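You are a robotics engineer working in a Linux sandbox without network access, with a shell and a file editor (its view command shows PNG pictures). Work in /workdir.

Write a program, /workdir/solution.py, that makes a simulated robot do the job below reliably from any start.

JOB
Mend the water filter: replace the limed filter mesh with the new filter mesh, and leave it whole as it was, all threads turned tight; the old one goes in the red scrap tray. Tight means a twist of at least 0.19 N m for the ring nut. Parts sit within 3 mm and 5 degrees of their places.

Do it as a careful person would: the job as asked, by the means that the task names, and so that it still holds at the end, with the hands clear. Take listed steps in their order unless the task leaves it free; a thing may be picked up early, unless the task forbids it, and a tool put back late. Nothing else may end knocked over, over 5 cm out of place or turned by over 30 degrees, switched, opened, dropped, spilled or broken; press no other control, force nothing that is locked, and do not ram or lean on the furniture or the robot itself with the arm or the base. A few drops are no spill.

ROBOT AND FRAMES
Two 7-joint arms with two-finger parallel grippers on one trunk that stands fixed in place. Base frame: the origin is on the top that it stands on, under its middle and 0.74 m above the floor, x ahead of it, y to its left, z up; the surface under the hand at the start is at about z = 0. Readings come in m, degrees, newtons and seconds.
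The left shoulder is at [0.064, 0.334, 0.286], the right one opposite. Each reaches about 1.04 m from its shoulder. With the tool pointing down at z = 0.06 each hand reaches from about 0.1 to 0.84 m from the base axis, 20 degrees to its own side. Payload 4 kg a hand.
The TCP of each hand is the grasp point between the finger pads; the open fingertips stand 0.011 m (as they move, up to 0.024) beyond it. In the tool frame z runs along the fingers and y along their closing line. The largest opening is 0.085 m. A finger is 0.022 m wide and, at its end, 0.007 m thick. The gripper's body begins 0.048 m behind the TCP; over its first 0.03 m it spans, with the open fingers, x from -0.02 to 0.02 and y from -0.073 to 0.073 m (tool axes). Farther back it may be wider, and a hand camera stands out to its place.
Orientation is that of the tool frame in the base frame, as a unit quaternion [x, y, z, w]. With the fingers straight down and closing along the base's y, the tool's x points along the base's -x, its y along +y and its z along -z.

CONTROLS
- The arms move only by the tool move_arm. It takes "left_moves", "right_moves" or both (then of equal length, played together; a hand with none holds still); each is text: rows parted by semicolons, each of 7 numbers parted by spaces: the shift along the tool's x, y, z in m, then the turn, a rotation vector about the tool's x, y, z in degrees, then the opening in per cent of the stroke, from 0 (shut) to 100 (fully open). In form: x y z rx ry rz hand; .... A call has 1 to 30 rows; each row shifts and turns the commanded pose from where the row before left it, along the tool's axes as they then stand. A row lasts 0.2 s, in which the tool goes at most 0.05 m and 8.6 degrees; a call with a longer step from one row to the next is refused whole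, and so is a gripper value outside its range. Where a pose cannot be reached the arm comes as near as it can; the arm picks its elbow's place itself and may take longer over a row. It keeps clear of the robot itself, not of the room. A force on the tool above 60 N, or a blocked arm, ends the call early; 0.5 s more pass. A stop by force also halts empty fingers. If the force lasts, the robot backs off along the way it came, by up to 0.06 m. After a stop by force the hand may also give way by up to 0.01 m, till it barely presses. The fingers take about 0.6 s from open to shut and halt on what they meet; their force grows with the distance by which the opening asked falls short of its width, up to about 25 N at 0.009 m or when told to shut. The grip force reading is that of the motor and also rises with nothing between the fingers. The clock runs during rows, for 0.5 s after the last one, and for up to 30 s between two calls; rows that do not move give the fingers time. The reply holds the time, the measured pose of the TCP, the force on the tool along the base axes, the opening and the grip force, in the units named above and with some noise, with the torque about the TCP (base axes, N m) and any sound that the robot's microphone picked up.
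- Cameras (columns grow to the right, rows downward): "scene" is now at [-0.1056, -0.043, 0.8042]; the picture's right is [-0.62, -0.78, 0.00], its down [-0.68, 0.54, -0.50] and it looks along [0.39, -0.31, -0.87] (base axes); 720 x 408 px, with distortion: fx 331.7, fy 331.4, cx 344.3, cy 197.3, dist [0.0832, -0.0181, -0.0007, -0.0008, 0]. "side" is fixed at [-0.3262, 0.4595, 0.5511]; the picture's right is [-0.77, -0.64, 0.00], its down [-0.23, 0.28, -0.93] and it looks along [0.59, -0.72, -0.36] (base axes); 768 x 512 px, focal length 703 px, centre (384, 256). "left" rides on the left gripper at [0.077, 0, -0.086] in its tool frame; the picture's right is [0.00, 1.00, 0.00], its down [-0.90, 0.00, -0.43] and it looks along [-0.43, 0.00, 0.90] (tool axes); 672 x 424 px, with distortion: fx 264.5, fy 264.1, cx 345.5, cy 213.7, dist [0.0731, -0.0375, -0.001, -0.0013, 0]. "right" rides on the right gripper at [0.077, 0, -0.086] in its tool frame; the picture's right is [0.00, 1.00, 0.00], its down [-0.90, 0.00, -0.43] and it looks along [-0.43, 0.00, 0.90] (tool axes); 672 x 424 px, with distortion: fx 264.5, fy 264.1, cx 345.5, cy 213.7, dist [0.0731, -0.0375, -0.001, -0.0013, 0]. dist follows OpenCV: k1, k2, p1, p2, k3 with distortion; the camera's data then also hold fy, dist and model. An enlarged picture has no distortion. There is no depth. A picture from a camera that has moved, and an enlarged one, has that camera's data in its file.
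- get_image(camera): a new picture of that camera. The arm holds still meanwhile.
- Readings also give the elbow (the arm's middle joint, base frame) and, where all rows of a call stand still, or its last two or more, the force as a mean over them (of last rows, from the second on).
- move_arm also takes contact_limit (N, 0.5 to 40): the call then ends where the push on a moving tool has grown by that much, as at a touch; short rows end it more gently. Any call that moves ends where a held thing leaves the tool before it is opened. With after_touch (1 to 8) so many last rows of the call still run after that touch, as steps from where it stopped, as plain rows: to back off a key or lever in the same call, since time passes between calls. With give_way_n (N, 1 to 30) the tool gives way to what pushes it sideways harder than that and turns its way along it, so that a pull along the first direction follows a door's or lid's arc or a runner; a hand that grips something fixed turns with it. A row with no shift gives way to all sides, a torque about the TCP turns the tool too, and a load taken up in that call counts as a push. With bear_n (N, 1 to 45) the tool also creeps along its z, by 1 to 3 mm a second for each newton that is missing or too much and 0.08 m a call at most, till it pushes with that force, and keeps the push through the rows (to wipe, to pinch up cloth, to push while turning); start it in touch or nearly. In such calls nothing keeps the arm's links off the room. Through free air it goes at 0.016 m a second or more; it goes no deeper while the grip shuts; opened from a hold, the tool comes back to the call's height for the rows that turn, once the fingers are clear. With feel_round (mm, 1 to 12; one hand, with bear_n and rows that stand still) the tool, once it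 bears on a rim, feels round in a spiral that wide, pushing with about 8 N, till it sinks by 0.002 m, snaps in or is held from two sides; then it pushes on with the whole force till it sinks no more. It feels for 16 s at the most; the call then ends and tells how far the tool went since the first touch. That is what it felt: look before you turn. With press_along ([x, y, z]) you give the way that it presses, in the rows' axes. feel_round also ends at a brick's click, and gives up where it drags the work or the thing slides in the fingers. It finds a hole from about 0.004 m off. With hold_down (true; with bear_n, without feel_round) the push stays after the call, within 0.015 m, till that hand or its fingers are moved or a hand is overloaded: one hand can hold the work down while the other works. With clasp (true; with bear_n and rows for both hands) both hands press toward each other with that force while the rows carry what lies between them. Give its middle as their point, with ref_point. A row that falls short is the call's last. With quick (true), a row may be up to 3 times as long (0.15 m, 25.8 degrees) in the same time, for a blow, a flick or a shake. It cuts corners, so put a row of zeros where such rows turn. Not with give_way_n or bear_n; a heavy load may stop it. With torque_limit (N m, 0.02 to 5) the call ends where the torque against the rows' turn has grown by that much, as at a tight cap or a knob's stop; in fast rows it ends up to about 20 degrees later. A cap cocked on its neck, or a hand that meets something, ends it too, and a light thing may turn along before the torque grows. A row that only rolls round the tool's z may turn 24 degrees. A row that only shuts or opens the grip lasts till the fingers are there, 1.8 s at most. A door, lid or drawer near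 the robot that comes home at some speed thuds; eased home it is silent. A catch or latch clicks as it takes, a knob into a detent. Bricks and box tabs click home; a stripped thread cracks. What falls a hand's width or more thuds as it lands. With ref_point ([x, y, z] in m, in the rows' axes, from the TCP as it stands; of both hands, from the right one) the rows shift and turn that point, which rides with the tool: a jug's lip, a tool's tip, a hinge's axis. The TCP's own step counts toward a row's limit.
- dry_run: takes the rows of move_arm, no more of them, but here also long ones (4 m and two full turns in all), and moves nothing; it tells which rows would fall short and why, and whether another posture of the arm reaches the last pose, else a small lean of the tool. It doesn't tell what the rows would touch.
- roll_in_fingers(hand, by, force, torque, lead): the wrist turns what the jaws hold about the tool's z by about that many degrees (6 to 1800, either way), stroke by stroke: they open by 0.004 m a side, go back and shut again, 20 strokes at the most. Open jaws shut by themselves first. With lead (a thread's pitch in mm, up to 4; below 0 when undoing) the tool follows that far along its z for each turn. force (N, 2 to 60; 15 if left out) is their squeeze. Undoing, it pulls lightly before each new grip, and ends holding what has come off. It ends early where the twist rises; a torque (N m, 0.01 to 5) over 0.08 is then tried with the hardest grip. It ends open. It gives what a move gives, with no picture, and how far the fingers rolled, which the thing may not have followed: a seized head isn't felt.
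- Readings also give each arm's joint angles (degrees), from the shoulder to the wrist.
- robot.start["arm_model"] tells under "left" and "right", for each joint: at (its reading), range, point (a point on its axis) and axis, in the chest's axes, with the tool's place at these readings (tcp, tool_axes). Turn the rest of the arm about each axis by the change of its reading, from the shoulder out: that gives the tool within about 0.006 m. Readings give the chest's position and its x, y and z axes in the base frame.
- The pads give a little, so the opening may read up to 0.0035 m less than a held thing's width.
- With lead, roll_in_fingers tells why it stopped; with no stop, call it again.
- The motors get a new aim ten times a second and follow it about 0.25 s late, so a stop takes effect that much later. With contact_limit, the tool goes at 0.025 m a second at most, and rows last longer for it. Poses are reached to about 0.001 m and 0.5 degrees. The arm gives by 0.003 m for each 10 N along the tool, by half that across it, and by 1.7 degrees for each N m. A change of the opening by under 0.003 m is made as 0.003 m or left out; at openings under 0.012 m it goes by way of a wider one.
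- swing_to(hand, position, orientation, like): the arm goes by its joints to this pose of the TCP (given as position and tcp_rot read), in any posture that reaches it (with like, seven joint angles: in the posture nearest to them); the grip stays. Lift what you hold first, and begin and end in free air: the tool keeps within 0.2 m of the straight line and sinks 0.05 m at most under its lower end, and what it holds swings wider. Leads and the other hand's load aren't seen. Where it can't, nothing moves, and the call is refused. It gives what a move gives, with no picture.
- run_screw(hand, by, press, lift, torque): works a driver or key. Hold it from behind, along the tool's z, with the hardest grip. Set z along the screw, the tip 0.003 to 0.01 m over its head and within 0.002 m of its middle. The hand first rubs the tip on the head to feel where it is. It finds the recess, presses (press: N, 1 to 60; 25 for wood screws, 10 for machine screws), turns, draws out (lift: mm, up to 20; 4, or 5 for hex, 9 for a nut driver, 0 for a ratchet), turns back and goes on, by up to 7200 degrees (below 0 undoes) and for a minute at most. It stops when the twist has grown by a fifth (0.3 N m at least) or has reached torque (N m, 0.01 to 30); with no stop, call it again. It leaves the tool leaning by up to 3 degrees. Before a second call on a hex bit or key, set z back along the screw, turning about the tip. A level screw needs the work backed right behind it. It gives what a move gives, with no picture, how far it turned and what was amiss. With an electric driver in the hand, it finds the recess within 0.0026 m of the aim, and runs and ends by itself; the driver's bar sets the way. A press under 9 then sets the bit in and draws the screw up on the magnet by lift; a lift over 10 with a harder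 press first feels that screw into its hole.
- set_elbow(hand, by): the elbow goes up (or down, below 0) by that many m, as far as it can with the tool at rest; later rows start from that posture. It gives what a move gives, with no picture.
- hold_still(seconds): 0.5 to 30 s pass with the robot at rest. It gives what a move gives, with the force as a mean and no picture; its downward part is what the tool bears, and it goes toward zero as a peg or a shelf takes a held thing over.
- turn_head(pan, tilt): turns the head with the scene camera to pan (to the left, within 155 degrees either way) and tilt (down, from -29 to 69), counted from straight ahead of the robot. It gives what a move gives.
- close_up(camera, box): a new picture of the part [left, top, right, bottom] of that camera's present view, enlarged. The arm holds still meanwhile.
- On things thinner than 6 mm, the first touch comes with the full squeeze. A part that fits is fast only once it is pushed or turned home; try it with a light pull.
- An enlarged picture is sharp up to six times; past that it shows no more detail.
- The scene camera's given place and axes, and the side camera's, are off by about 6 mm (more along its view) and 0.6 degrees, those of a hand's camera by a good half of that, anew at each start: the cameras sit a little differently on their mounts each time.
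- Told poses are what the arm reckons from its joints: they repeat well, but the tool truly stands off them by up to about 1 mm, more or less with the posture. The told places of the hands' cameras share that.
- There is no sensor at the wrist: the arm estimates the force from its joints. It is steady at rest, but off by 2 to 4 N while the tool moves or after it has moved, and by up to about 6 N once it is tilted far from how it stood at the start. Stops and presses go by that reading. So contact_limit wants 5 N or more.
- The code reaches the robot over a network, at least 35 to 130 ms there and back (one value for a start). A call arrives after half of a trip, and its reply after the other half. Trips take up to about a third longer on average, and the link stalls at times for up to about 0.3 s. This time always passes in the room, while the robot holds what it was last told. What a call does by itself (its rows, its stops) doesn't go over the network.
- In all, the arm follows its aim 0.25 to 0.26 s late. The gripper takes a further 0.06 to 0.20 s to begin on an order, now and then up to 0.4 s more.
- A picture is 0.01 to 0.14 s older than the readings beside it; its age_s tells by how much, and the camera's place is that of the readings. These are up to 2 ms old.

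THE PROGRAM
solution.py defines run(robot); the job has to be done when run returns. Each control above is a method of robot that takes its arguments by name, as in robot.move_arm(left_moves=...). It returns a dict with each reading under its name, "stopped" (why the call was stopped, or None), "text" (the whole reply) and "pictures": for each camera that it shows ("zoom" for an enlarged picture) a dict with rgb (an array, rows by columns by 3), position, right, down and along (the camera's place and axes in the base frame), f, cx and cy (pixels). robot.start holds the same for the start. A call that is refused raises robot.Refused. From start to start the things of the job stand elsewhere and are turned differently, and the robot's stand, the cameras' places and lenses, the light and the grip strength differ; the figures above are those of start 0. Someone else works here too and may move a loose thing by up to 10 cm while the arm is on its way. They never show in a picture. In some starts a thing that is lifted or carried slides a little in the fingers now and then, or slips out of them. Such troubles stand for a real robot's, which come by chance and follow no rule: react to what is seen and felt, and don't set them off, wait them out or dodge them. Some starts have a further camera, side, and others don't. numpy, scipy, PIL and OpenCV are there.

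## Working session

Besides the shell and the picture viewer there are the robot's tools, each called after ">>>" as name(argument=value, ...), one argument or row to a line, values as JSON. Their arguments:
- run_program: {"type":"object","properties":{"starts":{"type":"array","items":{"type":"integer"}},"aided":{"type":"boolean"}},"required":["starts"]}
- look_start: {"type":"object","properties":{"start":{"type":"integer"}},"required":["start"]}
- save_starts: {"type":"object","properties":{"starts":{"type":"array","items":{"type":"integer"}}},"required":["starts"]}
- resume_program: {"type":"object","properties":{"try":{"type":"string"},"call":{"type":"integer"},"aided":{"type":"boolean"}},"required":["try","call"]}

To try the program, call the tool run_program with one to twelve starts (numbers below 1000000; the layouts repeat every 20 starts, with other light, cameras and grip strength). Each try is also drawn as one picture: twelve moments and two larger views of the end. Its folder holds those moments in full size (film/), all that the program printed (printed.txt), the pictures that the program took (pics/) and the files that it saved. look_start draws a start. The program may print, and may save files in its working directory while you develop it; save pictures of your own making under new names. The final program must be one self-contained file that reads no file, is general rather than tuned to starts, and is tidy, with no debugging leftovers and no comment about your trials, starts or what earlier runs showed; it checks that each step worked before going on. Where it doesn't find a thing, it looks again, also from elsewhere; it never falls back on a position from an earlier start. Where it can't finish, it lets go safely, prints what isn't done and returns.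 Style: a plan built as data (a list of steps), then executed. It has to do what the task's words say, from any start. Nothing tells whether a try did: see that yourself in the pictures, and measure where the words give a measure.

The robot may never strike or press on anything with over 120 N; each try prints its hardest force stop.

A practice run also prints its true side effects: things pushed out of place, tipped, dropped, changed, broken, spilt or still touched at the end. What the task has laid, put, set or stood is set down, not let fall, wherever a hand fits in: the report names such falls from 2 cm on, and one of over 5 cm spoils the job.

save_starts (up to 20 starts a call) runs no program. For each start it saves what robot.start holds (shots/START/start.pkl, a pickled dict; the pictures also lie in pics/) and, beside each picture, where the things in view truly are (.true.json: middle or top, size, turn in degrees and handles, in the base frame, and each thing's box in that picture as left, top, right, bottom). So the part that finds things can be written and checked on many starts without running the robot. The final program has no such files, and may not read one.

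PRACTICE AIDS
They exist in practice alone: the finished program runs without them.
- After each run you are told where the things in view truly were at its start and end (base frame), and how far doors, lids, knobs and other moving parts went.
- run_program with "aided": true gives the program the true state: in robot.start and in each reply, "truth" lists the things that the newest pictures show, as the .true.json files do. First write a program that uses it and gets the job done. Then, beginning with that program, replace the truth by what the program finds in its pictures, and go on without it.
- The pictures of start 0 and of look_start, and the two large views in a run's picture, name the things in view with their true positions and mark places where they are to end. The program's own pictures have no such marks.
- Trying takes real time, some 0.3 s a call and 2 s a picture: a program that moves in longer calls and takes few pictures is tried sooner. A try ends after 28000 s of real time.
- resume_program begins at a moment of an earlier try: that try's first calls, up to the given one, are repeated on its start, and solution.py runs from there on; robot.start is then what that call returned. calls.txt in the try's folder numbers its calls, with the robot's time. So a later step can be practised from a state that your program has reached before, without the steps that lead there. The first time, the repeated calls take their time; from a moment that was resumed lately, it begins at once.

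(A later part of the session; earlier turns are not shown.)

```bash
cd /workdir && cat src/10_head.py src/20_picture.py src/25_outline.py
```

```text
"""Mend the water filter: ring nut, bowl and limed mesh come off; the new mesh, bowl and nut go on.

Lengths are in metres and angles in degrees, in the base frame. A hand's pose is
[x, y, z, heading, tilt]: the heading is the compass direction of the camera side of the hand,
and the tilt leans the fingers toward it, about their closing line.
"""
from contextlib import suppress
from dataclasses import dataclass, replace
from itertools import islice, product, repeat

import cv2
import numpy as np
from scipy import ndimage, optimize
from scipy.spatial.transform import Rotation

UP = np.array([0.0, 0.0, 1.0])
HEADINGS = np.arange(0.0, 360.0, 15.0)
STROKE = 0.085


class Trouble(Exception):
    """A step cannot be finished."""


class Setback(Exception):
    """Something did not go as meant: the step begins anew from how things now stand."""


# ---------------------------------------------------------------------------- the parts

@dataclass(frozen=True)
class Shape:
    """What a camera sees of a round thing.

    A ring is (radius, height, end, outer): it shows whole from beyond its end (1 the top, -1 the
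    foot), and an outer one also shows on the side toward the camera. A wall is (radius, from, to).
    """
    colour: str
    rings: tuple
    walls: tuple = ()
    paint: tuple = ()   # rings that lie on faces of its colour
    clear: bool = False

    @property
    def middle(self):
        return max(ring[1] for ring in self.rings) / 2


def mesh_shape(colour):
    return Shape(colour,
                 rings=((0.0125, 0.0534, 1, 1), (0.0077, 0.054, 1, 0), (0.0125, 0.046, 0, 1),
                        (0.0125, 0.0006, -1, 1), (0.0077, 0.0, -1, 0), (0.0125, 0.008, 0, 1)),
                 walls=((0.0125, 0.0, 0.008), (0.0116, 0.008, 0.046), (0.0125, 0.046, 0.054)),
                 paint=((0.01, 0.054, 1, 0), (0.0125, 0.05, 0, 1), (0.01, 0.0, -1, 0), (0.0125, 0.004, 0, 1)))


NUT_SHAPE = Shape("blue",
                  rings=((0.0282, 0.017, 1, 1), (0.0195, 0.017, 1, 0), (0.0185, 0.016, 1, 0), (0.0282, 0.0, -1, 1),
                         (0.0245, 0.0, -1, 0), (0.0236, 0.001, -1, 0), (0.0184, 0.013, -1, 0)),
                  paint=((0.0235, 0.017, 1, 0), (0.028, 0.008, 0, 1), (0.026, 0.0, -1, 0)))
BOWL_SHAPE = Shape("", clear=True,
                   rings=((0.015, 0.066, 1, 1), (0.018, 0.063, 1, 1), (0.0225, 0.009, 0, 1), (0.018, 0.009, 0, 1)),
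                   walls=((0.018, 0.009, 0.063),))
# Off the filter the bowl has the colour of what it rests on; lying, it shows its skirt and lengthwise streaks.
STANDING_BOWL_SHAPE = replace(BOWL_SHAPE, colour="backdrop",
                              paint=tuple((0.016, height, 0, 1) for height in (0.002, 0.022, 0.044, 0.064)))
LYING_BOWL_SHAPE = replace(STANDING_BOWL_SHAPE,
                           rings=BOWL_SHAPE.rings[:3] + ((0.0175, 0.0, -1, 1),),
                           walls=tuple((radius, 0.009, 0.063) for radius in (0.018, 0.012, 0.004)))
SEAL_SHAPE = Shape("red", rings=((0.0185, 0.0, 1, 0), (0.0215, 0.0, 1, 0)), paint=((0.02, 0.0, 1, 0),))
RING_POINTS = 36


@dataclass(frozen=True)
class Part:
    name: str
    shape: Shape
    height: float
    radius: float       # at its widest
    width: float        # where the fingers take it
    grip: float         # height of the grasp point above its foot
    seat: float         # height of its foot when it is put on the filter head
    over: float         # height of what it must be lifted over there
    reversible: bool = False

    @property
    def opening(self):
        return min(self.width + 0.035, STROKE)

    @property
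    def fingertips(self):
        """How far beyond the grasp point the fingers end when they hold it."""
        return 0.024 - 0.013 * (self.width / STROKE) ** 2.5

    @property
    def droop(self):
        """The slope of its axis when it lies on its side."""
        return (self.radius - self.width / 2) / self.height

    @property
    def rests(self):
        """The ways its axis can point when it is at rest: standing, on its top, on its side."""
        lying = unit(level(HEADINGS) - self.droop * UP)
        return [UP[None], lying[HEADINGS < 180.0]] if self.reversible else [UP[None], -UP[None], lying]

    def depth(self, axis):
        """How far it reaches below its middle when its axis points this way."""
        aside, rise = np.linalg.norm(axis[..., :2], axis=-1), axis[..., 2] * self.height / 2
        return np.maximum(self.radius * aside + rise, self.width / 2 * aside - rise)

    def middle(self, place):
        return place.at(self.height / 2)

    def lowest(self, place):
        """Its lowest level, as a point under its middle."""
        return self.middle(place) - self.depth(place.axis) * UP

    def block(self, place):
        """The block that it fills."""
        x, y, z = self.middle(place)
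        length = np.linalg.norm(place.axis[:2]) * max(self.height / 2 - 0.6 * self.radius, 0.0)
        return x, y, bearing(place.axis), length, 0.0, self.radius, z + self.depth(-place.axis)

    def lean(self, axis):
        """The hand's tilt at which it is upright, given its axis in the tool frame."""
        lean = np.degrees(np.arctan2(axis[..., 0], -axis[..., 2]))
        return wrap(2 * lean) / 2 if self.reversible else lean


NUT = Part("ring nut", NUT_SHAPE, 0.017, 0.029, 0.058, 0.0235, 0.0495, 0.112)
BOWL = Part("filter bowl", BOWL_SHAPE, 0.066, 0.0225, 0.036, 0.046, 0.046, 0.097)
OLD_MESH = Part("limed filter mesh", mesh_shape("beige"), 0.054, 0.0125, 0.025, 0.045, 0.043, 0.055, reversible=True)
NEW_MESH = Part("new filter mesh", mesh_shape("green"), 0.054, 0.0125, 0.025, 0.045, 0.043, 0.055, reversible=True)

NUT_TIGHT_Z = 0.043     # foot of the ring nut when it is screwed home
NUT_PITCH_MM = 3.0
NUT_TORQUE = 0.4        # N m, well above the 0.19 asked for
HEAD_RADIUS, SEAL_Z, HOSE_TAIL_Z = 0.08, 0.052, 0.025
TRAY_RIM, TRAY_FLOOR = 0.035, 0.004
# Half length, half width, rounding and height of the nest's plate and corners, and of the head's tails, body and spigot.
HEAD_BLOCKS = ((0.06, 0.049, 0.0, 0.008), (0.056, 0.038, 0.0, 0.022), (0.072, 0.0, 0.009, 0.034),
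               (0.045, 0.028, 0.0, 0.04), (0.0, 0.0, 0.023, 0.055))


@dataclass
class Place:
    """Where a part is: the middle of its foot, and the direction from there to its top."""
    foot: np.ndarray
    axis: np.ndarray

    def at(self, height):
        return self.foot + height * self.axis

    @property
    def upright(self):
        return self.axis[2] > 0.98


def standing(xy, z=0.0):
    return Place(np.array([xy[0], xy[1], z], float), UP)


# ---------------------------------------------------------------------------- geometry

def unit(v):
    return v / np.linalg.norm(v, axis=-1, keepdims=True)


def wrap(angle):
    return (angle + 180.0) % 360.0 - 180.0


def level(heading):
    """The level unit vector of a compass direction."""
    a = np.radians(heading)
    return np.stack([np.cos(a), np.sin(a), np.zeros_like(a)], -1)


def bearing(v):
    return np.degrees(np.arctan2(v[..., 1], v[..., 0]))


def axes_of(pose):
    """The tool's x, y and z, as the columns of a matrix, for one pose or many."""
    ahead, tilt = level(pose[..., 3]), np.radians(pose[..., 4:5])
    x = np.cos(tilt) * ahead + np.sin(tilt) * UP
    z = np.sin(tilt) * ahead - np.cos(tilt) * UP
    return np.stack([x, np.cross(z, x), z], -1)


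def shifted(pose, by):
    return pose + np.concatenate([by, np.zeros(np.shape(by)[:-1] + (2,))], -1)


def drawn_back(pose, by):
    """The pose moved back along the fingers."""
    return shifted(pose, -by * axes_of(pose)[..., 2])


def string_of_balls(start, end, count):
    steps = np.linspace(0.0, 1.0, count)[:, None]
    return np.asarray(start)[..., None, :] * (1 - steps) + np.asarray(end)[..., None, :] * steps


# ---------------------------------------------------------------------------- pictures

class Picture:
    """A picture with its camera; mount is the camera's error: shift and turn, in its own axes."""

    def __init__(self, data, mount=np.zeros(6)):
        self.data = data
        self.rgb = np.asarray(data["rgb"], np.float32)
        self.size = np.array(self.rgb.shape[1::-1])
        self.focal = np.array([data["f"], data.get("fy", data["f"])])
        self.centre = np.array([data["cx"], data["cy"]])
        self.dist = np.array(data.get("dist", np.zeros(5)), float)
        self.remount(mount)

    def remount(self, mount):
        self.mount = mount
        told = np.column_stack([self.data["right"], self.data["down"], self.data["along"]])
        self.origin = self.data["position"] + told @ mount[:3]
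        self.axes = told @ Rotation.from_rotvec(mount[3:]).as_matrix()

    def project(self, points):
        local = (points - self.origin) @ self.axes
        flat = local[..., :2] / np.maximum(local[..., 2:], 1e-3)
        x, y = flat[..., 0], flat[..., 1]
        k1, k2, p1, p2, _ = self.dist
        r2 = np.minimum(x * x + y * y, 2.5)
        gain = 1 + r2 * (k1 + k2 * r2)
        bent = np.stack([x * gain + 2 * p1 * x * y + p2 * (r2 + 2 * x * x),
                         y * gain + 2 * p2 * x * y + p1 * (r2 + 2 * y * y)], -1)
        return self.centre - 0.5 + self.focal * bent

    def on_level(self, pixels, z):
        """The points at height z that these pixels show."""
        flat = (np.reshape(pixels, (-1, 1, 2)) + 0.5 - self.centre) / self.focal
        flat = cv2.undistortPoints(flat.astype(np.float64), np.eye(3), self.dist)[:, 0]
        rays = np.column_stack([flat, np.ones(len(flat))]) @ self.axes.T
        points = self.origin + rays * ((z - self.origin[2]) / np.minimum(rays[:, 2:], -1e-3))
        return points.reshape(np.shape(pixels)[:-1] + (3,))

    def pixel_size(self, point):
        """How many metres a pixel spans at this point."""
        return float((point - self.origin) @ self.axes[:, 2] / self.focal[0])

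    def shows(self, pixels):
        return np.all((pixels >= 1) & (pixels <= self.size - 2), axis=-1)

    def cover(self, balls, margin=0.0):
        """A mask of the pixels that these balls hide."""
        mask = np.zeros(self.rgb.shape[:2], np.uint8)
        shell = unit(np.array([(x, y, z) for x in (-1, 0, 1) for y in (-1, 0, 1) for z in (-1, 0, 1) if x or y or z], float))
        for ball in balls:
            if (ball[:3] - self.origin) @ self.axes[:, 2] > ball[3] + margin + 0.01:
                pixels = self.project(ball[:3] + (1.05 * ball[3] + margin) * shell)
                cv2.fillConvexPoly(mask, cv2.convexHull(np.clip(pixels, -5000, 5000).round().astype(np.int32)), 1)
        return mask > 0

    def logs(self, blur):
        """The logarithms of red, green and blue: in them, light and colour cast are plain offsets."""
        return np.log(cv2.GaussianBlur(self.rgb, (0, 0), blur) + 10.0)


def sample(image, pixels):
    """The values of an image, of one channel or several, at pixels between its own."""
    flat = np.clip(pixels.reshape(-1, 2), -10, 10000).astype(np.float32)
    rows = np.vstack([flat, np.zeros((-len(flat) % 1024, 2), np.float32)]).reshape(-1, 1024, 2)
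    values = cv2.remap(image.astype(np.float32, copy=False), rows, None, cv2.INTER_LINEAR, borderMode=cv2.BORDER_REPLICATE)
    return values.reshape((-1,) + image.shape[2:])[:len(flat)].reshape(pixels.shape[:-1] + image.shape[2:])


def hue(logs, colour):
    """How strongly each pixel has the colour; the bench is near 0 and the colour itself near 1."""
    if colour == "backdrop":
        change = logs - np.median(logs, axis=(0, 1))
        shade = change.mean(axis=-1, keepdims=True)
        return 1.2 - np.hypot(np.linalg.norm(change - shade, axis=-1) / 0.25, shade[..., 0] / 0.9)
    red, green, blue = np.moveaxis(logs, -1, 0)
    return {"blue": lambda: (blue - 0.5 * (red + green) - 0.25) / 0.6,
            "green": lambda: (green - np.maximum(red, blue) + 0.12) / 0.65,
            "red": lambda: (red - np.maximum(green, blue) + 0.2) / 0.9,
            "brass": lambda: (np.minimum(red, green + 0.2) - blue + 0.3) / 0.75,
            "beige": lambda: 1.2 - np.hypot((red - green - 0.2) / 0.45, (green - blue - 0.39) / 0.27)}[colour]()


def disc(radius):
    return cv2.getStructuringElement(cv2.MORPH_ELLIPSE, (2 * int(radius) + 1,) * 2)


class BenchView:
    """A picture of the whole bench, sorted into bare bench, the robot, and things."""

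    def __init__(self, picture, robot_balls):
        self.picture = picture
        self.robot = picture.cover(robot_balls, 0.012)
        logs = picture.logs(1.0)
        probes = picture.project(np.array([(x, y, 0.0) for x in np.linspace(0.0, 0.45, 19) for y in np.linspace(-0.3, 0.3, 25)]))
        probes = probes[picture.shows(probes)]
        bench = np.median(sample(logs, probes), axis=0)
        self.logs = picture.logs(0.7) - bench + np.log([125.0, 155.0, 175.0])
        shade = (logs - bench).mean(axis=-1)
        tint = np.linalg.norm(logs - bench - shade[..., None], axis=-1)
        self.plain = (tint < 0.085) & (shade > -0.55) & (shade < 0.35)
        # Painted lines and small parts do not break the bench up.
        cell = picture.pixel_size(np.array([0.2, 0.0, 0.0]))
        solid = cv2.morphologyEx(self.plain.astype(np.uint8), cv2.MORPH_OPEN, disc(0.008 / cell))
        labels, _ = ndimage.label(cv2.morphologyEx(solid, cv2.MORPH_CLOSE, disc(0.018 / cell)))
        hits = np.bincount(labels[probes[:, 1].astype(int), probes[:, 0].astype(int)])
        hits[0] = 0
        self.bare = np.isin(labels, np.flatnonzero(hits > 0.05 * len(probes)))
        self.plain &= self.bare

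    def patches(self, colour, z, areas, reach):
        """The points at height z of patches of a colour that have bench round them, the likeliest first."""
        labels, count = ndimage.label(cv2.morphologyEx((hue(self.logs, colour) > 0.5).astype(np.uint8), cv2.MORPH_CLOSE, disc(2)))
        found = []
        for label in range(1, count + 1):
            pixels = np.argwhere(labels == label)[:, ::-1].astype(float)
            points = self.picture.on_level(pixels, z)
            middle = np.median(points, axis=0)
            area = len(pixels) * self.picture.pixel_size(middle) ** 2
            if not areas[0] < area < areas[1] or np.linalg.norm(middle[:2]) > 1.3:
                continue
            ring = self.picture.project(middle + reach * level(np.arange(0.0, 360.0, 10.0)))
            open_view = self.picture.shows(ring) & (sample(self.robot, ring) < 0.5)
            share = sample(self.bare, ring)[open_view].sum() / max(open_view.sum(), 6)
            if share > 0.4:
                found.append((share * np.sqrt(area), points))
        return [points for _, points in sorted(found, key=lambda item: -item[0])]

    def changes(self, earlier, known):
        """Points that differ from an earlier view of the same camera, away from these balls, the plainest first."""
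        before = earlier.picture.logs(1.0)
        change = self.picture.logs(1.0) - before
        change = (change - np.median(change, axis=(0, 1))) * np.exp(before.mean(axis=-1, keepdims=True) / 2)
        change = cv2.GaussianBlur(np.linalg.norm(change, axis=-1), (0, 0), 2.0)
        peaks = (change == cv2.dilate(change, disc(5))) & (change > 7.0 * np.median(change))
        peaks &= ~(self.robot | earlier.robot | self.picture.cover(known, 0.004))
        points = []
        for row, column in np.argwhere(peaks)[np.argsort(-change[peaks])]:
            point = self.picture.on_level(np.array([column, row], float), 0.02)
            if all(np.linalg.norm(point - other) > 0.035 for other in points):
                points.append(point)
        return points



# ---------------------------------------------------------------------------- outlines of round parts

CHANCE = 0.15           # an outline matches this well on anything
FAINT = 0.29            # this well, it may be the part
SURE = 0.36             # this well, it is the part that was expected there
PLAIN = 0.5             # this well, it is the part wherever it is
BLURS = np.geomspace(1.2, 6.0, 7)   # pixels over which edges are spread, the more the farther off an outline may be


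@dataclass
class Fit:
    """An outline laid on a picture: how well it matches, and that weighted by how much of it shows."""
    place: Place = None
    match: float = 0.0
    weight: float = -1.0

    def __bool__(self):
        return bool(self.match > FAINT)


def match_of(fit):
    return fit.match


def strongest(fits):
    return max(fits, key=lambda fit: fit.weight, default=Fit())


class Sight:
    """A picture made ready for laying the outline of a part on it."""

    def __init__(self, picture, shape):
        self.picture, self.shape = picture, shape
        logs = picture.logs(1.0)
        gy, gx = np.gradient(logs, axis=(0, 1))
        # An edge's direction is kept as twice its angle, so that it is the same from either side.
        turn = ((gx + 1j * gy) ** 2).sum(axis=-1)
        strength = np.sqrt(np.abs(turn)).astype(np.float32)
        across = np.dstack([np.cos(np.angle(turn) / 2), np.sin(np.angle(turn) / 2)])
        grid = np.dstack(np.meshgrid(*map(np.arange, picture.size)))
        crest = (strength >= sample(strength, grid + across)) & (strength >= sample(strength, grid - across))
        faint, bold = (turn * crest / (np.abs(turn) + (grain * np.median(strength)) ** 2 + 1e-9) for grain in (1.2, 3.0))
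        edges = bold
        self.paint = np.clip(2.0 * hue(logs, shape.colour) - 0.4, 0.0, 1.0) if shape.paint else None
        if shape.paint and shape.clear:
            # A clear thing is bench-coloured but full of edges, and its outline is faint.
            self.paint *= np.clip(cv2.GaussianBlur(np.abs(bold), (0, 0), 4.0) / 0.06 - 1.0, 0.0, 1.0)
            edges = faint
        self.edges, self.blurred = np.dstack([edges.real, edges.imag]).astype(np.float32), {}

    def trace(self, feet, axes, rings, walls=()):
        """Pixels along rings and walls of parts at many places, their directions, and which of them show."""
        view = self.picture.origin - feet
        above = np.sum(view * axes, -1, keepdims=True)
        aside = np.linalg.norm(view - above * axes, axis=-1, keepdims=True) + 1e-9
        front = (view - above * axes) / aside
        radius, height, end, outer = np.repeat(np.array(rings, float), RING_POINTS, axis=0).T
        angle = np.tile(np.arange(0.5, RING_POINTS) * 2 * np.pi / RING_POINTS, (len(feet), len(rings)))
        shows = (end * (above - height) > 0) | (outer * (aside * np.cos(angle) - radius) > 0) | self.shape.clear
        for wall_radius, low, high in walls:
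            heights = np.repeat(np.arange(low + 0.0015, high, 0.003), 2)
            graze = np.arccos(np.minimum(wall_radius / aside, 1.0)) * (-1) ** np.arange(len(heights))
            radius, height = np.append(radius, np.full(len(heights), wall_radius)), np.append(height, heights)
            angle, shows = np.hstack([angle, graze]), np.hstack([shows, graze != 0])
        cos, sin = np.cos(angle)[..., None], np.sin(angle)[..., None]
        front, side, axes = front[:, None], np.cross(axes, front)[:, None], axes[:, None]
        points = feet[:, None] + height[:, None] * axes + radius[:, None] * (cos * front + sin * side)
        onward = cos * side - sin * front
        onward[:, len(rings) * RING_POINTS:] = axes
        pixels = self.picture.project(points)
        return pixels, self.picture.project(points + 1e-4 * onward) - pixels, shows

    def match(self, feet, axes, blur):
        """How well edges and colour bear out a part at each of many places, from 0 to 1, and the weights."""
        blur = BLURS[np.abs(BLURS - blur).argmin()]
        if blur not in self.blurred:
            self.blurred[blur] = cv2.GaussianBlur(self.edges, (0, 0), blur) * 2.5 * blur
        pixels, onward, shows = self.trace(feet, axes, self.shape.rings, self.shape.walls)
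        normal = -(unit(onward + 1e-12) @ [1.0, 1j]) ** 2
        field = sample(self.blurred[blur], pixels)
        agree = np.tanh(field[..., 0] * normal.real + field[..., 1] * normal.imag) / np.tanh(1.0)
        score = np.sum(agree * shows * self.picture.shows(pixels), -1) / np.maximum(shows.sum(-1), 1)
        share = shows.mean(-1)
        if self.paint is not None:
            pixels, _, shows = self.trace(feet, axes, self.shape.paint)
            painted = np.sum(sample(self.paint, pixels) * shows * self.picture.shows(pixels), -1) / np.maximum(shows.sum(-1), 1)
            score = np.maximum(score, 0.0) * np.minimum(painted + 0.4, 1.0) * np.minimum(4.0 * painted, 1.0)
        return score, (score - CHANCE) * share

    def moved(self, feet, axes, steps, shifts, turns):
        """Places shifted along these ways and turned about their middles, by steps counted in metres."""
        middle = self.shape.middle
        turned = Rotation.from_rotvec(steps[:, len(shifts):] @ np.reshape(turns, (-1, 3)) / 0.025).apply(axes)
        return feet + middle * (axes - turned) + steps[:, :len(shifts)] @ shifts, turned

    def fit(self, place, reach, shifts=np.eye(3), turns=()):
        """Shift and turn the outline from a place till it fits best."""
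        random = np.random.default_rng(0)
        best = np.zeros(len(shifts) + len(turns))
        spread = np.eye(len(best)) * reach ** 2
        widest = np.clip(0.4 * reach / self.picture.pixel_size(place.at(self.shape.middle)), BLURS[0], BLURS[-1])
        for blur in np.repeat(np.geomspace(widest, BLURS[0], 3), (6, 5, 9)):
            steps = random.standard_normal((60, len(best))) @ np.linalg.cholesky(spread).T
            steps = np.vstack([steps, -steps])
            _, weights = self.match(*self.moved(place.foot, place.axis, best + steps, shifts, turns), blur)
            good = steps[np.argsort(-weights)[:15]]
            best = best + good.mean(axis=0)
            spread = 0.45 * spread + 0.55 * good.T @ good / len(good)
        feet, axes = self.moved(place.foot, place.axis, best[None], shifts, turns)
        return Fit(Place(feet[0], axes[0]), *np.ravel(self.match(feet, axes, BLURS[0])))

    def best(self, middles, axes, step, turns):
        """The best fit from the likeliest of many places, which lie a step apart."""
        pixels = self.picture.project(middles)
        worth = self.picture.shows(pixels) & ((middles - self.picture.origin) @ self.picture.axes[:, 2] > 0.04)
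        if worth.any():
            cell = np.median([self.picture.pixel_size(middle) for middle in middles[worth][::50]])
            signs = np.linalg.norm(cv2.GaussianBlur(self.edges, (0, 0), 2), axis=-1) > 0.08 if self.paint is None else self.paint > 0.5
            worth &= sample(ndimage.distance_transform_edt(~signs), pixels) * cell < 0.025
        if not worth.any():
            return Fit()
        feet, axes = middles[worth] - self.shape.middle * axes[worth], axes[worth]
        random, scores = np.random.default_rng(0), self.weights(feet, axes, 0.4 * step / cell)
        # The likeliest places are each tried a little way round, before the few best are fitted in full.
        for count, reach in ((160, 0.4), (60, 0.2)):
            kept = np.argsort(-scores)[:count]
            steps = random.normal(0.0, reach * step, (30 * len(kept), 3 + len(turns)))
            feet, axes = self.moved(np.repeat(feet[kept], 30, axis=0), np.repeat(axes[kept], 30, axis=0), steps, np.eye(3), turns)
            scores = self.weights(feet, axes, reach * step / cell)
            kept = scores.reshape(-1, 30).argmax(axis=1) + np.arange(0, len(scores), 30)
            feet, axes, scores = feet[kept], axes[kept], scores[kept]
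        fits = []
        while len(fits) < 3 and scores.max() > -1.0:
            k = scores.argmax()
            fits.append(self.fit(Place(feet[k], axes[k]), 0.4 * step, turns=turns))
            scores[np.linalg.norm(feet - feet[k], axis=-1) < step] = -1.0
        return strongest(fits)

    def weights(self, feet, axes, blur):
        return np.concatenate([self.match(feet[k:k + 200], axes[k:k + 200], blur)[1] for k in range(0, len(feet), 200)])

    def raised(self, fit, by):
        """A fit moved along the line of sight till it is so much higher."""
        ray = fit.place.at(self.shape.middle) - self.picture.origin
        return Fit(Place(fit.place.foot + ray * by / ray[2], fit.place.axis), fit.match, fit.weight)

    def on_level(self, part, near, reach, axes=UP[None], blocks=()):
        """Look for a part that rests on the level of a point, within reach of it and beside these blocks."""
        lying = abs(axes[0, 2]) < 0.9
        step = 0.004 if lying else 0.003
        points = near + round_patch(reach, step)
        points = points[beside(points, blocks)]
        axes, points = np.tile(axes, (len(points), 1)), np.repeat(points, len(axes), axis=0)
        return self.best(points + part.depth(axes)[:, None] * UP, axes, step, turns=(UP,) if lying else ())

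    def anyhow(self, part, near, reach, heights):
        """Look for a part that is turned any way, with its middle within reach of a point and at these heights."""
        rises = np.linspace(0.0 if part.reversible else -1.0, 1.0, 32 if part.reversible else 64)
        axes = np.sqrt(1 - rises[:, None] ** 2) * level(137.5 * np.arange(len(rises))) + rises[:, None] * UP
        points = np.vstack([near + z * UP + round_patch(reach, 0.006) for z in heights])
        return self.best(np.repeat(points, len(axes), axis=0), np.tile(axes, (len(points), 1)), 0.006, turns=np.eye(3))


def round_patch(radius, step):
    offsets = np.arange(-radius, radius + step, step)
    return np.array([(x, y, 0.0) for x in offsets for y in offsets if np.hypot(x, y) <= radius])
```

```bash
cd /workdir && cat src/30_arm.py src/40_room.py src/50_eye.py
```

```text
# ---------------------------------------------------------------------------- the robot's body

# Balls (x, y, z, radius) that cover a hand with its cameras and wrist, in the tool frame.
HAND_BALLS = np.array([
    (0, 0.048, -0.045, 0.026), (0, -0.048, -0.045, 0.026), (0, 0.035, -0.075, 0.03),
    (0, -0.035, -0.075, 0.03), (0, 0, -0.09, 0.04), (0.078, 0, -0.095, 0.03),
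    (-0.05, 0, -0.085, 0.028), (0, 0, -0.135, 0.043), (0.055, 0.025, -0.15, 0.026),
    (0.055, -0.025, -0.15, 0.026), (0, 0, -0.19, 0.043), (0, 0, -0.25, 0.05), (0, 0, -0.31, 0.058)])
# The mast of the head, with its foot, in the base frame.
MAST_BALLS = np.vstack([
    string_of_balls((0, 0, 0.1, 0.026), (-0.2, 0, 0.78, 0.026), 18),
    [(0, 0, 0.03, 0.052), (0.043, 0.012, 0.095, 0.026), (0.043, -0.012, 0.095, 0.026), (-0.06, 0, 0.095, 0.045)]])


def ball_gaps(first, second):
    """The least gap between two sets of balls, for each of many poses."""
    apart = np.sqrt(sum((first[..., :, None, k] - second[..., None, :, k]) ** 2 for k in range(3)))
    return (apart - first[..., :, None, 3] - second[..., None, :, 3]).min(axis=(-1, -2))


def with_radius(points, radius):
    return np.concatenate([points, np.broadcast_to(np.asarray(radius)[..., None], points.shape[:-1] + (1,))], -1)


def carried(poses, balls):
    """Balls of the tool frame, as they lie in the base frame at these poses."""
    return with_radius(poses[..., None, :3] + np.einsum("...ij,kj->...ki", axes_of(poses), balls[:, :3]), balls[:, 3])


class Link:
    """The line to the robot; it keeps the newest readings."""

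    def __init__(self, robot):
        self.robot = robot
        self.readings = robot.start

    def call(self, control, **arguments):
        reply = getattr(self.robot, control)(**arguments)
        if "left_position" in reply:
            self.readings = reply
        return reply

    def enlarged(self, camera, whole, centre, radius):
        """The data of a new picture of what lies round a point, given the camera's whole view."""
        half = whole.size / 2 * np.clip(2 * radius / whole.pixel_size(centre) / whole.size[1], 1 / 6, 1.0)
        middle = np.clip(whole.project(centre), half, whole.size - half)
        box = [int(edge) for edge in np.concatenate([middle - half, middle + half])]
        return self.call("close_up", camera=camera, box=box)["pictures"]["zoom"]


class Arm:
    """One arm: its reach, its readings and its moves."""

    def __init__(self, link, side):
        self.link, self.side = link, side
        start = link.robot.start
        model = start["arm_model"][side]
        points = np.array(model["point"]) + start["chest position"]
        self.shoulder = np.array([*points[0, :2], points[1, 2]])
        self.upper_arm = np.linalg.norm(points[3] - points[1])
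        self.forearm = np.linalg.norm(points[5] - points[3])
        self.hand_length = np.linalg.norm(np.array(model["tcp"]) - model["point"][5])
        self.roll_sign = -np.sign(np.dot(model["axis"][6], model["tool_axes"][2]))
        self.outward = np.sign(self.shoulder[1])
        self.column = np.vstack([with_radius(string_of_balls(self.shoulder * (1, 1, 0), self.shoulder, 8), 0.05),
                                 [(*self.shoulder, 0.07)]])
        self.opening = self.width
        self.take_bearings()

    # readings

    def reading(self, name):
        return np.array(self.link.readings[f"{self.side}_{name}"])

    @property
    def position(self):
        return self.reading("position")

    @property
    def axes(self):
        return Rotation.from_quat(self.reading("tcp_rot")).as_matrix()

    @property
    def width(self):
        return float(self.reading("gripper_width"))

    @property
    def pose(self):
        """The pose that the hand was sent to."""
        heading = bearing(self.aim_axes[:, 1]) + 90.0
        z = self.aim_axes[:, 2]
        return np.array([*self.aim, heading, np.degrees(np.arctan2(z @ level(heading), -z[2]))])

    def take_bearings(self):
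        """Count further rows from where the tool is now."""
        self.aim, self.aim_axes = self.position, self.axes

    def azimuth(self, point):
        return bearing(point[..., :3] - self.shoulder)

    def twist(self):
        """How far the hand is turned from facing away from the shoulder, as the wrist has wound it."""
        pose = self.pose
        wound = self.roll_sign * self.reading("joint angles")[6]
        return wound + wrap(pose[3] - self.azimuth(pose) - wound)

    def polar(self, pose, twist=None):
        """A pose as the arm sees it from its shoulder: radius, azimuth, height, twist and tilt."""
        azimuth = self.azimuth(pose)
        twist = wrap(pose[3] - azimuth) if twist is None else twist
        return np.array([np.linalg.norm(pose[:2] - self.shoulder[:2]), azimuth, pose[2], twist, pose[4]])

    def unpolar(self, keys):
        radius, azimuth, height, twist, tilt = np.moveaxis(np.asarray(keys, float), -1, 0)
        xy = self.shoulder[:2] + radius[..., None] * level(azimuth)[..., :2]
        return np.concatenate([xy, np.stack([height, azimuth + twist, tilt], -1)], -1)

    def sweep(self, keys):
        """Poses, a row apart, that swing round the shoulder through these polar keys and pause at each."""
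        poses = [self.unpolar(keys[:1])]
        for start, end in zip(keys, keys[1:]):
            if np.abs(end - start).max() < 1e-6:
                continue
            radius, azimuth, height, twist, tilt = end - start
            length = np.linalg.norm([radius, np.radians(azimuth) * max(start[0], end[0]), height])
            count = int(max(length / 0.028, np.hypot(azimuth + twist, tilt) / 7.0)) + 1
            poses.append(self.unpolar(start + (end - start) * np.minimum(np.arange(1, count + 2) / count, 1.0)[:, None]))
        return np.vstack(poses)

    # the model

    def posture(self, poses):
        """Elbow, wrist and a reach margin (negative out of reach) for poses, with the elbow up."""
        axes = axes_of(poses)
        wrist = poses[..., :3] - self.hand_length * axes[..., 2]
        span = np.linalg.norm(wrist - self.shoulder, axis=-1, keepdims=True)
        along = (wrist - self.shoulder) / span
        hinge = unit(np.cross(UP, along))
        near = (self.upper_arm ** 2 - self.forearm ** 2 + span ** 2) / (2 * span)
        rise = np.sqrt(np.maximum(self.upper_arm ** 2 - near ** 2, 0.0))
        elbow = self.shoulder + near * along + rise * np.cross(along, hinge)
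        forearm = unit(wrist - elbow)
        wrist_hinge = np.cross(forearm, axes[..., 2])
        bend = np.degrees(np.arctan2(np.sum(wrist_hinge * hinge, -1), np.sum(forearm * axes[..., 2], -1)))
        fold = np.degrees(np.arccos(np.clip(np.sum(forearm * axes[..., 2], -1), -1, 1)))
        roll = np.degrees(np.arccos(np.clip(-np.sum(unit(wrist_hinge) * axes[..., 1], -1), -1, 1)))
        span = span[..., 0]
        slack = 0.002 * np.minimum(np.minimum(bend - 5.0, 115.0 - fold), 160.0 - roll)
        reach = np.minimum(span - 0.25, self.upper_arm + self.forearm - 0.008 - span)
        return elbow, wrist, np.minimum(reach, slack)

    def hand_balls(self, poses, opening):
        """Balls that cover the hand and its fingers at these poses."""
        y = opening / 2 + 0.006
        return carried(poses, np.vstack([HAND_BALLS, [(0, side * y, z, 0.013) for side in (-1, 1) for z in (0.006, -0.012)]]))

    def link_balls(self, elbow, wrist):
        shoulder = np.broadcast_to(self.shoulder, elbow.shape)
        return (with_radius(string_of_balls(shoulder, elbow, 7)[..., 1:, :], 0.052),
                with_radius(string_of_balls(elbow, wrist, 6), 0.048))

    def body(self):
        """Balls that cover the whole arm as it stands."""
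        links = self.link_balls(self.reading("elbow"), self.position - self.hand_length * self.axes[:, 2])
        return np.vstack([self.column, *links, self.hand_balls(self.pose, self.width)])

    # moves

    def rows(self, poses):
        """The rows that lead from the present aim through these poses."""
        rows, point, axes = [], self.aim, self.aim_axes
        for pose in poses:
            turn = Rotation.from_matrix(axes.T @ axes_of(pose)).as_rotvec(degrees=True)
            rows.append([*(axes.T @ (pose[:3] - point)), *turn])
            point, axes = pose[:3], axes_of(pose)
        return rows

    def moves(self, rows):
        percent = np.clip(100.0 * self.opening / STROKE, 0.0, 100.0)
        text = "; ".join(" ".join(f"{value:.6f}" for value in [*row, percent]) for row in rows)
        return {f"{self.side}_moves": text}

    def in_reach(self, poses):
        """Whether the robot itself finds that it can pass through these poses."""
        picked = np.unique(np.linspace(0, len(poses) - 1, min(len(poses), 30)).round().astype(int))
        return "fall short" not in self.link.call("dry_run", **self.moves(self.rows(poses[picked])))["text"]

    def follow(self, poses, **limits):
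        """Pass through the poses, a row for each; tell whether the last one was reached."""
        for piece in np.array_split(poses, -(-len(poses) // 30)):
            reply = self.link.call("move_arm", **self.moves(self.rows(piece)), **limits)
            miss = self.position - piece[-1, :3]
            if reply["stopped"] or np.linalg.norm(miss) > 0.012:
                self.take_bearings()
                return False
            self.aim, self.aim_axes = piece[-1, :3], axes_of(piece[-1])
        # The aim is only known from the readings after a stop, so let them correct it bit by bit.
        self.aim = self.aim + 0.25 * miss
        skew = Rotation.from_matrix(self.aim_axes.T @ self.axes).as_rotvec()
        self.aim_axes = self.aim_axes @ Rotation.from_rotvec(0.25 * skew).as_matrix()
        return np.linalg.norm(miss) < 0.004

    def line(self, goal, step):
        start = self.pose
        change = goal - start
        change[3] = wrap(change[3])
        count = int(max(np.linalg.norm(change[:3]) / step, np.linalg.norm(change[3:]) / 6.0)) + 1
        return start + change * np.minimum(np.arange(1, count + 2) / count, 1.0)[:, None]

    def move(self, goal, step=0.015):
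        """Go straight to a pose nearby."""
        return self.follow(self.line(goal, step))

    def settle(self, goal):
        """Go to a pose nearby, as exactly as the readings tell."""
        for _ in range(3):
            self.take_bearings()
            if np.linalg.norm(self.aim - goal[:3]) < 0.0004 and np.abs(self.aim_axes - axes_of(goal)).max() < 0.008:
                break
            self.move(goal)

    def feel(self, goal, step=0.004, force=6.0):
        """Go straight toward a pose, but stop at a touch; tell whether the way was free."""
        return self.follow(self.line(goal, step), contact_limit=force)

    def fingers(self, opening):
        self.opening = opening
        self.link.call("move_arm", **self.moves([[0.0] * 6] * 2))

    def work(self, control, **arguments):
        """A control in which the arm finds its own way."""
        reply = self.link.call(control, **arguments)
        self.take_bearings()
        return reply

    def unwind(self):
        """Turn the hand, where it is, till it faces away from the shoulder."""
        now = self.polar(self.pose, self.twist())
        self.follow(self.sweep([now, now * (1, 1, 1, 0, 1)]))
        self.lift_elbow()

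    def untangle(self):
        """At the resting place, undo the turns that the joints above and below the shoulder make against each other."""
        joints = self.reading("joint angles")
        if abs(joints[2]) > 40.0:
            with suppress(self.link.robot.Refused):
                self.work("swing_to", hand=self.side, position=list(self.position), orientation=list(self.reading("tcp_rot")),
                          like=[0.0, 0.0, 0.0, joints[3], 0.0, abs(joints[5]), 0.0])

    def lift_elbow(self):
        """Bring the elbow back up where turning the wrist has swung it aside."""
        elbow, _, _ = self.posture(self.pose)
        if np.linalg.norm(elbow - self.reading("elbow")) > 0.06:
            self.work("set_elbow", hand=self.side, by=float(elbow[2] - self.reading("elbow")[2] + 0.01))



# ---------------------------------------------------------------------------- finding a way

def block_gaps(points, blocks):
    """The distance from points to the nearest block: x, y, heading, half length, half width, rounding, height."""
    x, y, heading, length, width, rounding, height = np.reshape(blocks, (-1, 7)).T
    dx, dy, (cos, sin, _) = points[..., :1] - x, points[..., 1:2] - y, level(heading).T
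    aside = np.hypot(np.maximum(np.abs(dx * cos + dy * sin) - length, 0.0), np.maximum(np.abs(dy * cos - dx * sin) - width, 0.0))
    return np.hypot(np.maximum(aside - rounding, 0.0), np.maximum(points[..., 2:3] - height, 0.0)).min(axis=-1, initial=1.0)


def beside(points, blocks):
    """Whether a part's middle can be over these points: only a plate is low enough to lie on."""
    return block_gaps(points * (1, 1, 0) + 0.012 * UP, blocks) > 0.003


def block_balls(blocks):
    """Balls that fill an upright cylinder round each block."""
    return np.vstack([fill(np.hypot(length, width) + rounding, height) + (x, y, 0, 0)
                      for x, y, _, length, width, rounding, height in blocks])


class Room:
    """What an arm must keep clear of while the other one rests, and the ways between."""

    CELL = 0.01
    CORNER = np.array([-0.3, -0.9, 0.0])
    CELLS = (150, 180, 48)
    TALLEST = 0.28      # taken for whatever hides the bench up to this height

    def __init__(self, arms, view, known):
        """Whatever is neither bare bench, nor the robot, nor one of the known things, is in the way."""
        self.rest_of_robot = {arm: np.vstack([MAST_BALLS] + [other.body() for other in arms if other is not arm]) for arm in arms}
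        picture = view.picture
        blocked = ~(view.bare | view.robot | picture.cover(block_balls(known), 0.015))
        blocked = cv2.morphologyEx(blocked.astype(np.uint8), cv2.MORPH_OPEN, disc(2))
        ground = self.CORNER + self.CELL * np.stack(np.indices((*self.CELLS[:2], 1)), -1)[:, :, 0]
        solid, free = np.linalg.norm(ground, axis=-1) > 0.12, np.ones(self.CELLS, bool)
        for layer in range(int(self.TALLEST / self.CELL) + 1):
            pixels = picture.project(ground + layer * self.CELL * UP)
            solid &= (sample(blocked | view.robot if layer else blocked, pixels) > 0.5) | ~picture.shows(pixels)
            free[..., layer] = ~solid
        self.distance = (ndimage.distance_transform_edt(free) - 0.5).astype(np.float32) * self.CELL
        pixels = picture.project(ground)
        plain = picture.shows(pixels) & (sample(view.plain & ~view.robot, pixels) > 0.5)
        self.spots = ground[ndimage.distance_transform_edt(plain) * self.CELL > 0.04]

    def give_up_spot(self, point):
        """No longer count the bench round a point as free."""
        self.spots = self.spots[np.linalg.norm(self.spots[:, :2] - point[:2], axis=-1) > 0.07]

    def is_open(self, point):
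        """Whether a point lies outside the things that are in the way."""
        return self.gap_to_things(np.array([[*point, 0.0]]), []) > 0.0

    def gap_to_things(self, balls, blocks):
        """The least gap from sets of balls to the mapped things and to these blocks."""
        cells = np.moveaxis((balls[..., :3] - self.CORNER) / self.CELL, -1, 0)
        mapped = ndimage.map_coordinates(self.distance, cells, order=1, mode="nearest")
        return (np.minimum(mapped, block_gaps(balls, blocks)) - balls[..., 3]).min(axis=-1)

    def gap(self, arm, poses, opening, blocks, load=np.zeros((0, 4))):
        """The least room that an arm has at each pose; negative where it touches or cannot reach."""
        elbow, wrist, reach = arm.posture(poses)
        upper_arm, forearm = arm.link_balls(elbow, wrist)
        hand = arm.hand_balls(poses, opening)
        above_bench = (hand[..., :len(HAND_BALLS), 2] - hand[..., :len(HAND_BALLS), 3]).min(axis=-1)
        hand = np.concatenate([hand, carried(poses, load)], -2)
        whole = np.concatenate([hand, upper_arm, forearm], -2)
        return np.min([3.0 * reach, above_bench, self.gap_to_things(whole, blocks), ball_gaps(whole, self.rest_of_robot[arm]),
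                       ball_gaps(hand, arm.column), ball_gaps(hand, upper_arm)], axis=0)

    def routes(self, arm, goal, opening, blocks, load):
        """Ways from where the hand is to a pose, the plain ones first: up, round the shoulder, and down."""
        start, end = arm.polar(arm.pose, arm.twist()), arm.polar(goal)
        ends = np.array([arm.pose, goal])
        end_gaps = self.gap(arm, ends, opening, blocks, load)
        if end_gaps[1] < -0.003:
            return

        def clear(*keys):
            poses = arm.sweep(keys)
            # Near its ends a way may be as tight as they are.
            away = np.linalg.norm(poses[:, None, :3] - ends[:, :3], axis=-1)
            needed = np.minimum((end_gaps + 0.1 * away).min(axis=-1), 0.02) - 0.003
            return np.all(self.gap(arm, poses, opening, blocks, load) > needed)

        for height in max(start[2], end[2]) + np.arange(0.0, 0.13, 0.03):
            keys = [start, *(np.array([start, end]) * (1, 1, 0, 1, 1) + (0, 0, height, 0, 0)), end]
            if clear(*keys):
                yield arm.sweep(keys)
        leeway = np.array([0.2, 25.0, 0.0, 60.0, 20.0])
        low, high = np.minimum(start, end) - leeway, np.maximum(start, end) + leeway
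        high[2] = 0.42
        for keys in grown_ways(start, end, low, high, clear):
            yield arm.sweep(keys)


def grown_ways(start, end, low, high, clear):
    """Chains of polar keys between two of them, found by growing a tree from each toward random keys."""
    random = np.random.default_rng(0)
    metres = np.array([1.0, 0.008, 1.0, 0.0015, 0.004])

    def nearest(tree, key):
        lengths = np.linalg.norm(([chain[-1] for chain in tree] - key) * metres, axis=-1)
        return tree[lengths.argmin()], lengths.min()

    trees = [[start]], [[end]]
    for turn in range(3000):
        tree, facing = trees[turn % 2], trees[1 - turn % 2]
        target = random.uniform(low, high)
        chain, length = nearest(tree, target)
        key = chain[-1] + (target - chain[-1]) * min(1.0, random.uniform(0.02, 0.15) / length)
        if not clear(chain[-1], key):
            continue
        tree.append(chain + [key])
        other, _ = nearest(facing, key)
        if clear(key, other[-1]):
            keys = (tree[-1] + other[::-1])[::1 - 2 * (turn % 2)]
            short = [0]
            while short[-1] < len(keys) - 1:
                short.append(next((k for k in range(len(keys) - 1, short[-1] + 1, -1) if clear(keys[short[-1]], keys[k])), short[-1] + 1))
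            yield [keys[k] for k in short]
            trees = [[start]], [[end]]


def fill(radius, height):
    """Balls that fill an upright cylinder standing on the origin."""
    size = min(radius, height / 2)
    rings = [(radius - size) * share * level(np.arange(0.0, 360.0, 20.0)) for share in (1.0, 0.5)]
    middles = np.unique(np.vstack([*rings, np.zeros(3)]).round(3), axis=0)
    return np.vstack([with_radius(middles + z * UP, size) for z in np.linspace(0.6 * size, height - 0.6 * size, 3)])


# ---------------------------------------------------------------------------- the hands' cameras

class Eye:
    """The camera of one hand."""

    def __init__(self, arm):
        self.arm, self.mount = arm, np.zeros(6)
        self.lens = arm.link.robot.start["pictures"][arm.side]
        self.offset = arm.axes.T @ (self.lens["position"] - arm.position)
        self.ways = {name: arm.axes.T @ self.lens[name] for name in ("right", "down", "along")}

    def placed(self, data):
        """A picture whose camera is placed by the arm's readings, so that seeing and moving agree."""
        return Picture({**data, "position": self.arm.position + self.arm.axes @ self.offset}, self.mount)

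    def wide(self):
        return self.placed(self.arm.link.call("get_image", camera=self.arm.side)["pictures"][self.arm.side])

    def close(self, centre, radius):
        """An enlarged picture of what lies round a point."""
        whole = self.placed({**self.lens, **{name: self.arm.axes @ way for name, way in self.ways.items()}})
        return self.placed(self.arm.link.enlarged(self.arm.side, whole, centre, radius))

    def calibrate(self, sightings, height):
        """Learn the camera's error from sightings (picture, point) of one point at about this height."""
        told = [(point - picture.origin) @ picture.axes for picture, point in sightings]

        def misfit(guess):
            terms = [guess[:3] / 0.004, guess[3:6] / np.radians(0.4), [(guess[8] - height) / 0.0005]]
            for (picture, _), seen in zip(sightings, told):
                picture.remount(guess[:6])
                miss = (guess[6:] - picture.origin) @ picture.axes - seen
                depth = (miss @ unit(seen)) * unit(seen)
                terms.append((miss - depth) / 0.0003 + depth / (0.015 * np.linalg.norm(seen)))
            return np.concatenate(terms)

        start = np.concatenate([self.mount, np.mean([point for _, point in sightings], axis=0)])
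        answer = optimize.least_squares(misfit, start, x_scale=0.001, loss="soft_l1")
        self.mount = answer.x[:6]
        return answer.x[6:], np.sqrt(np.mean(answer.fun ** 2))
```

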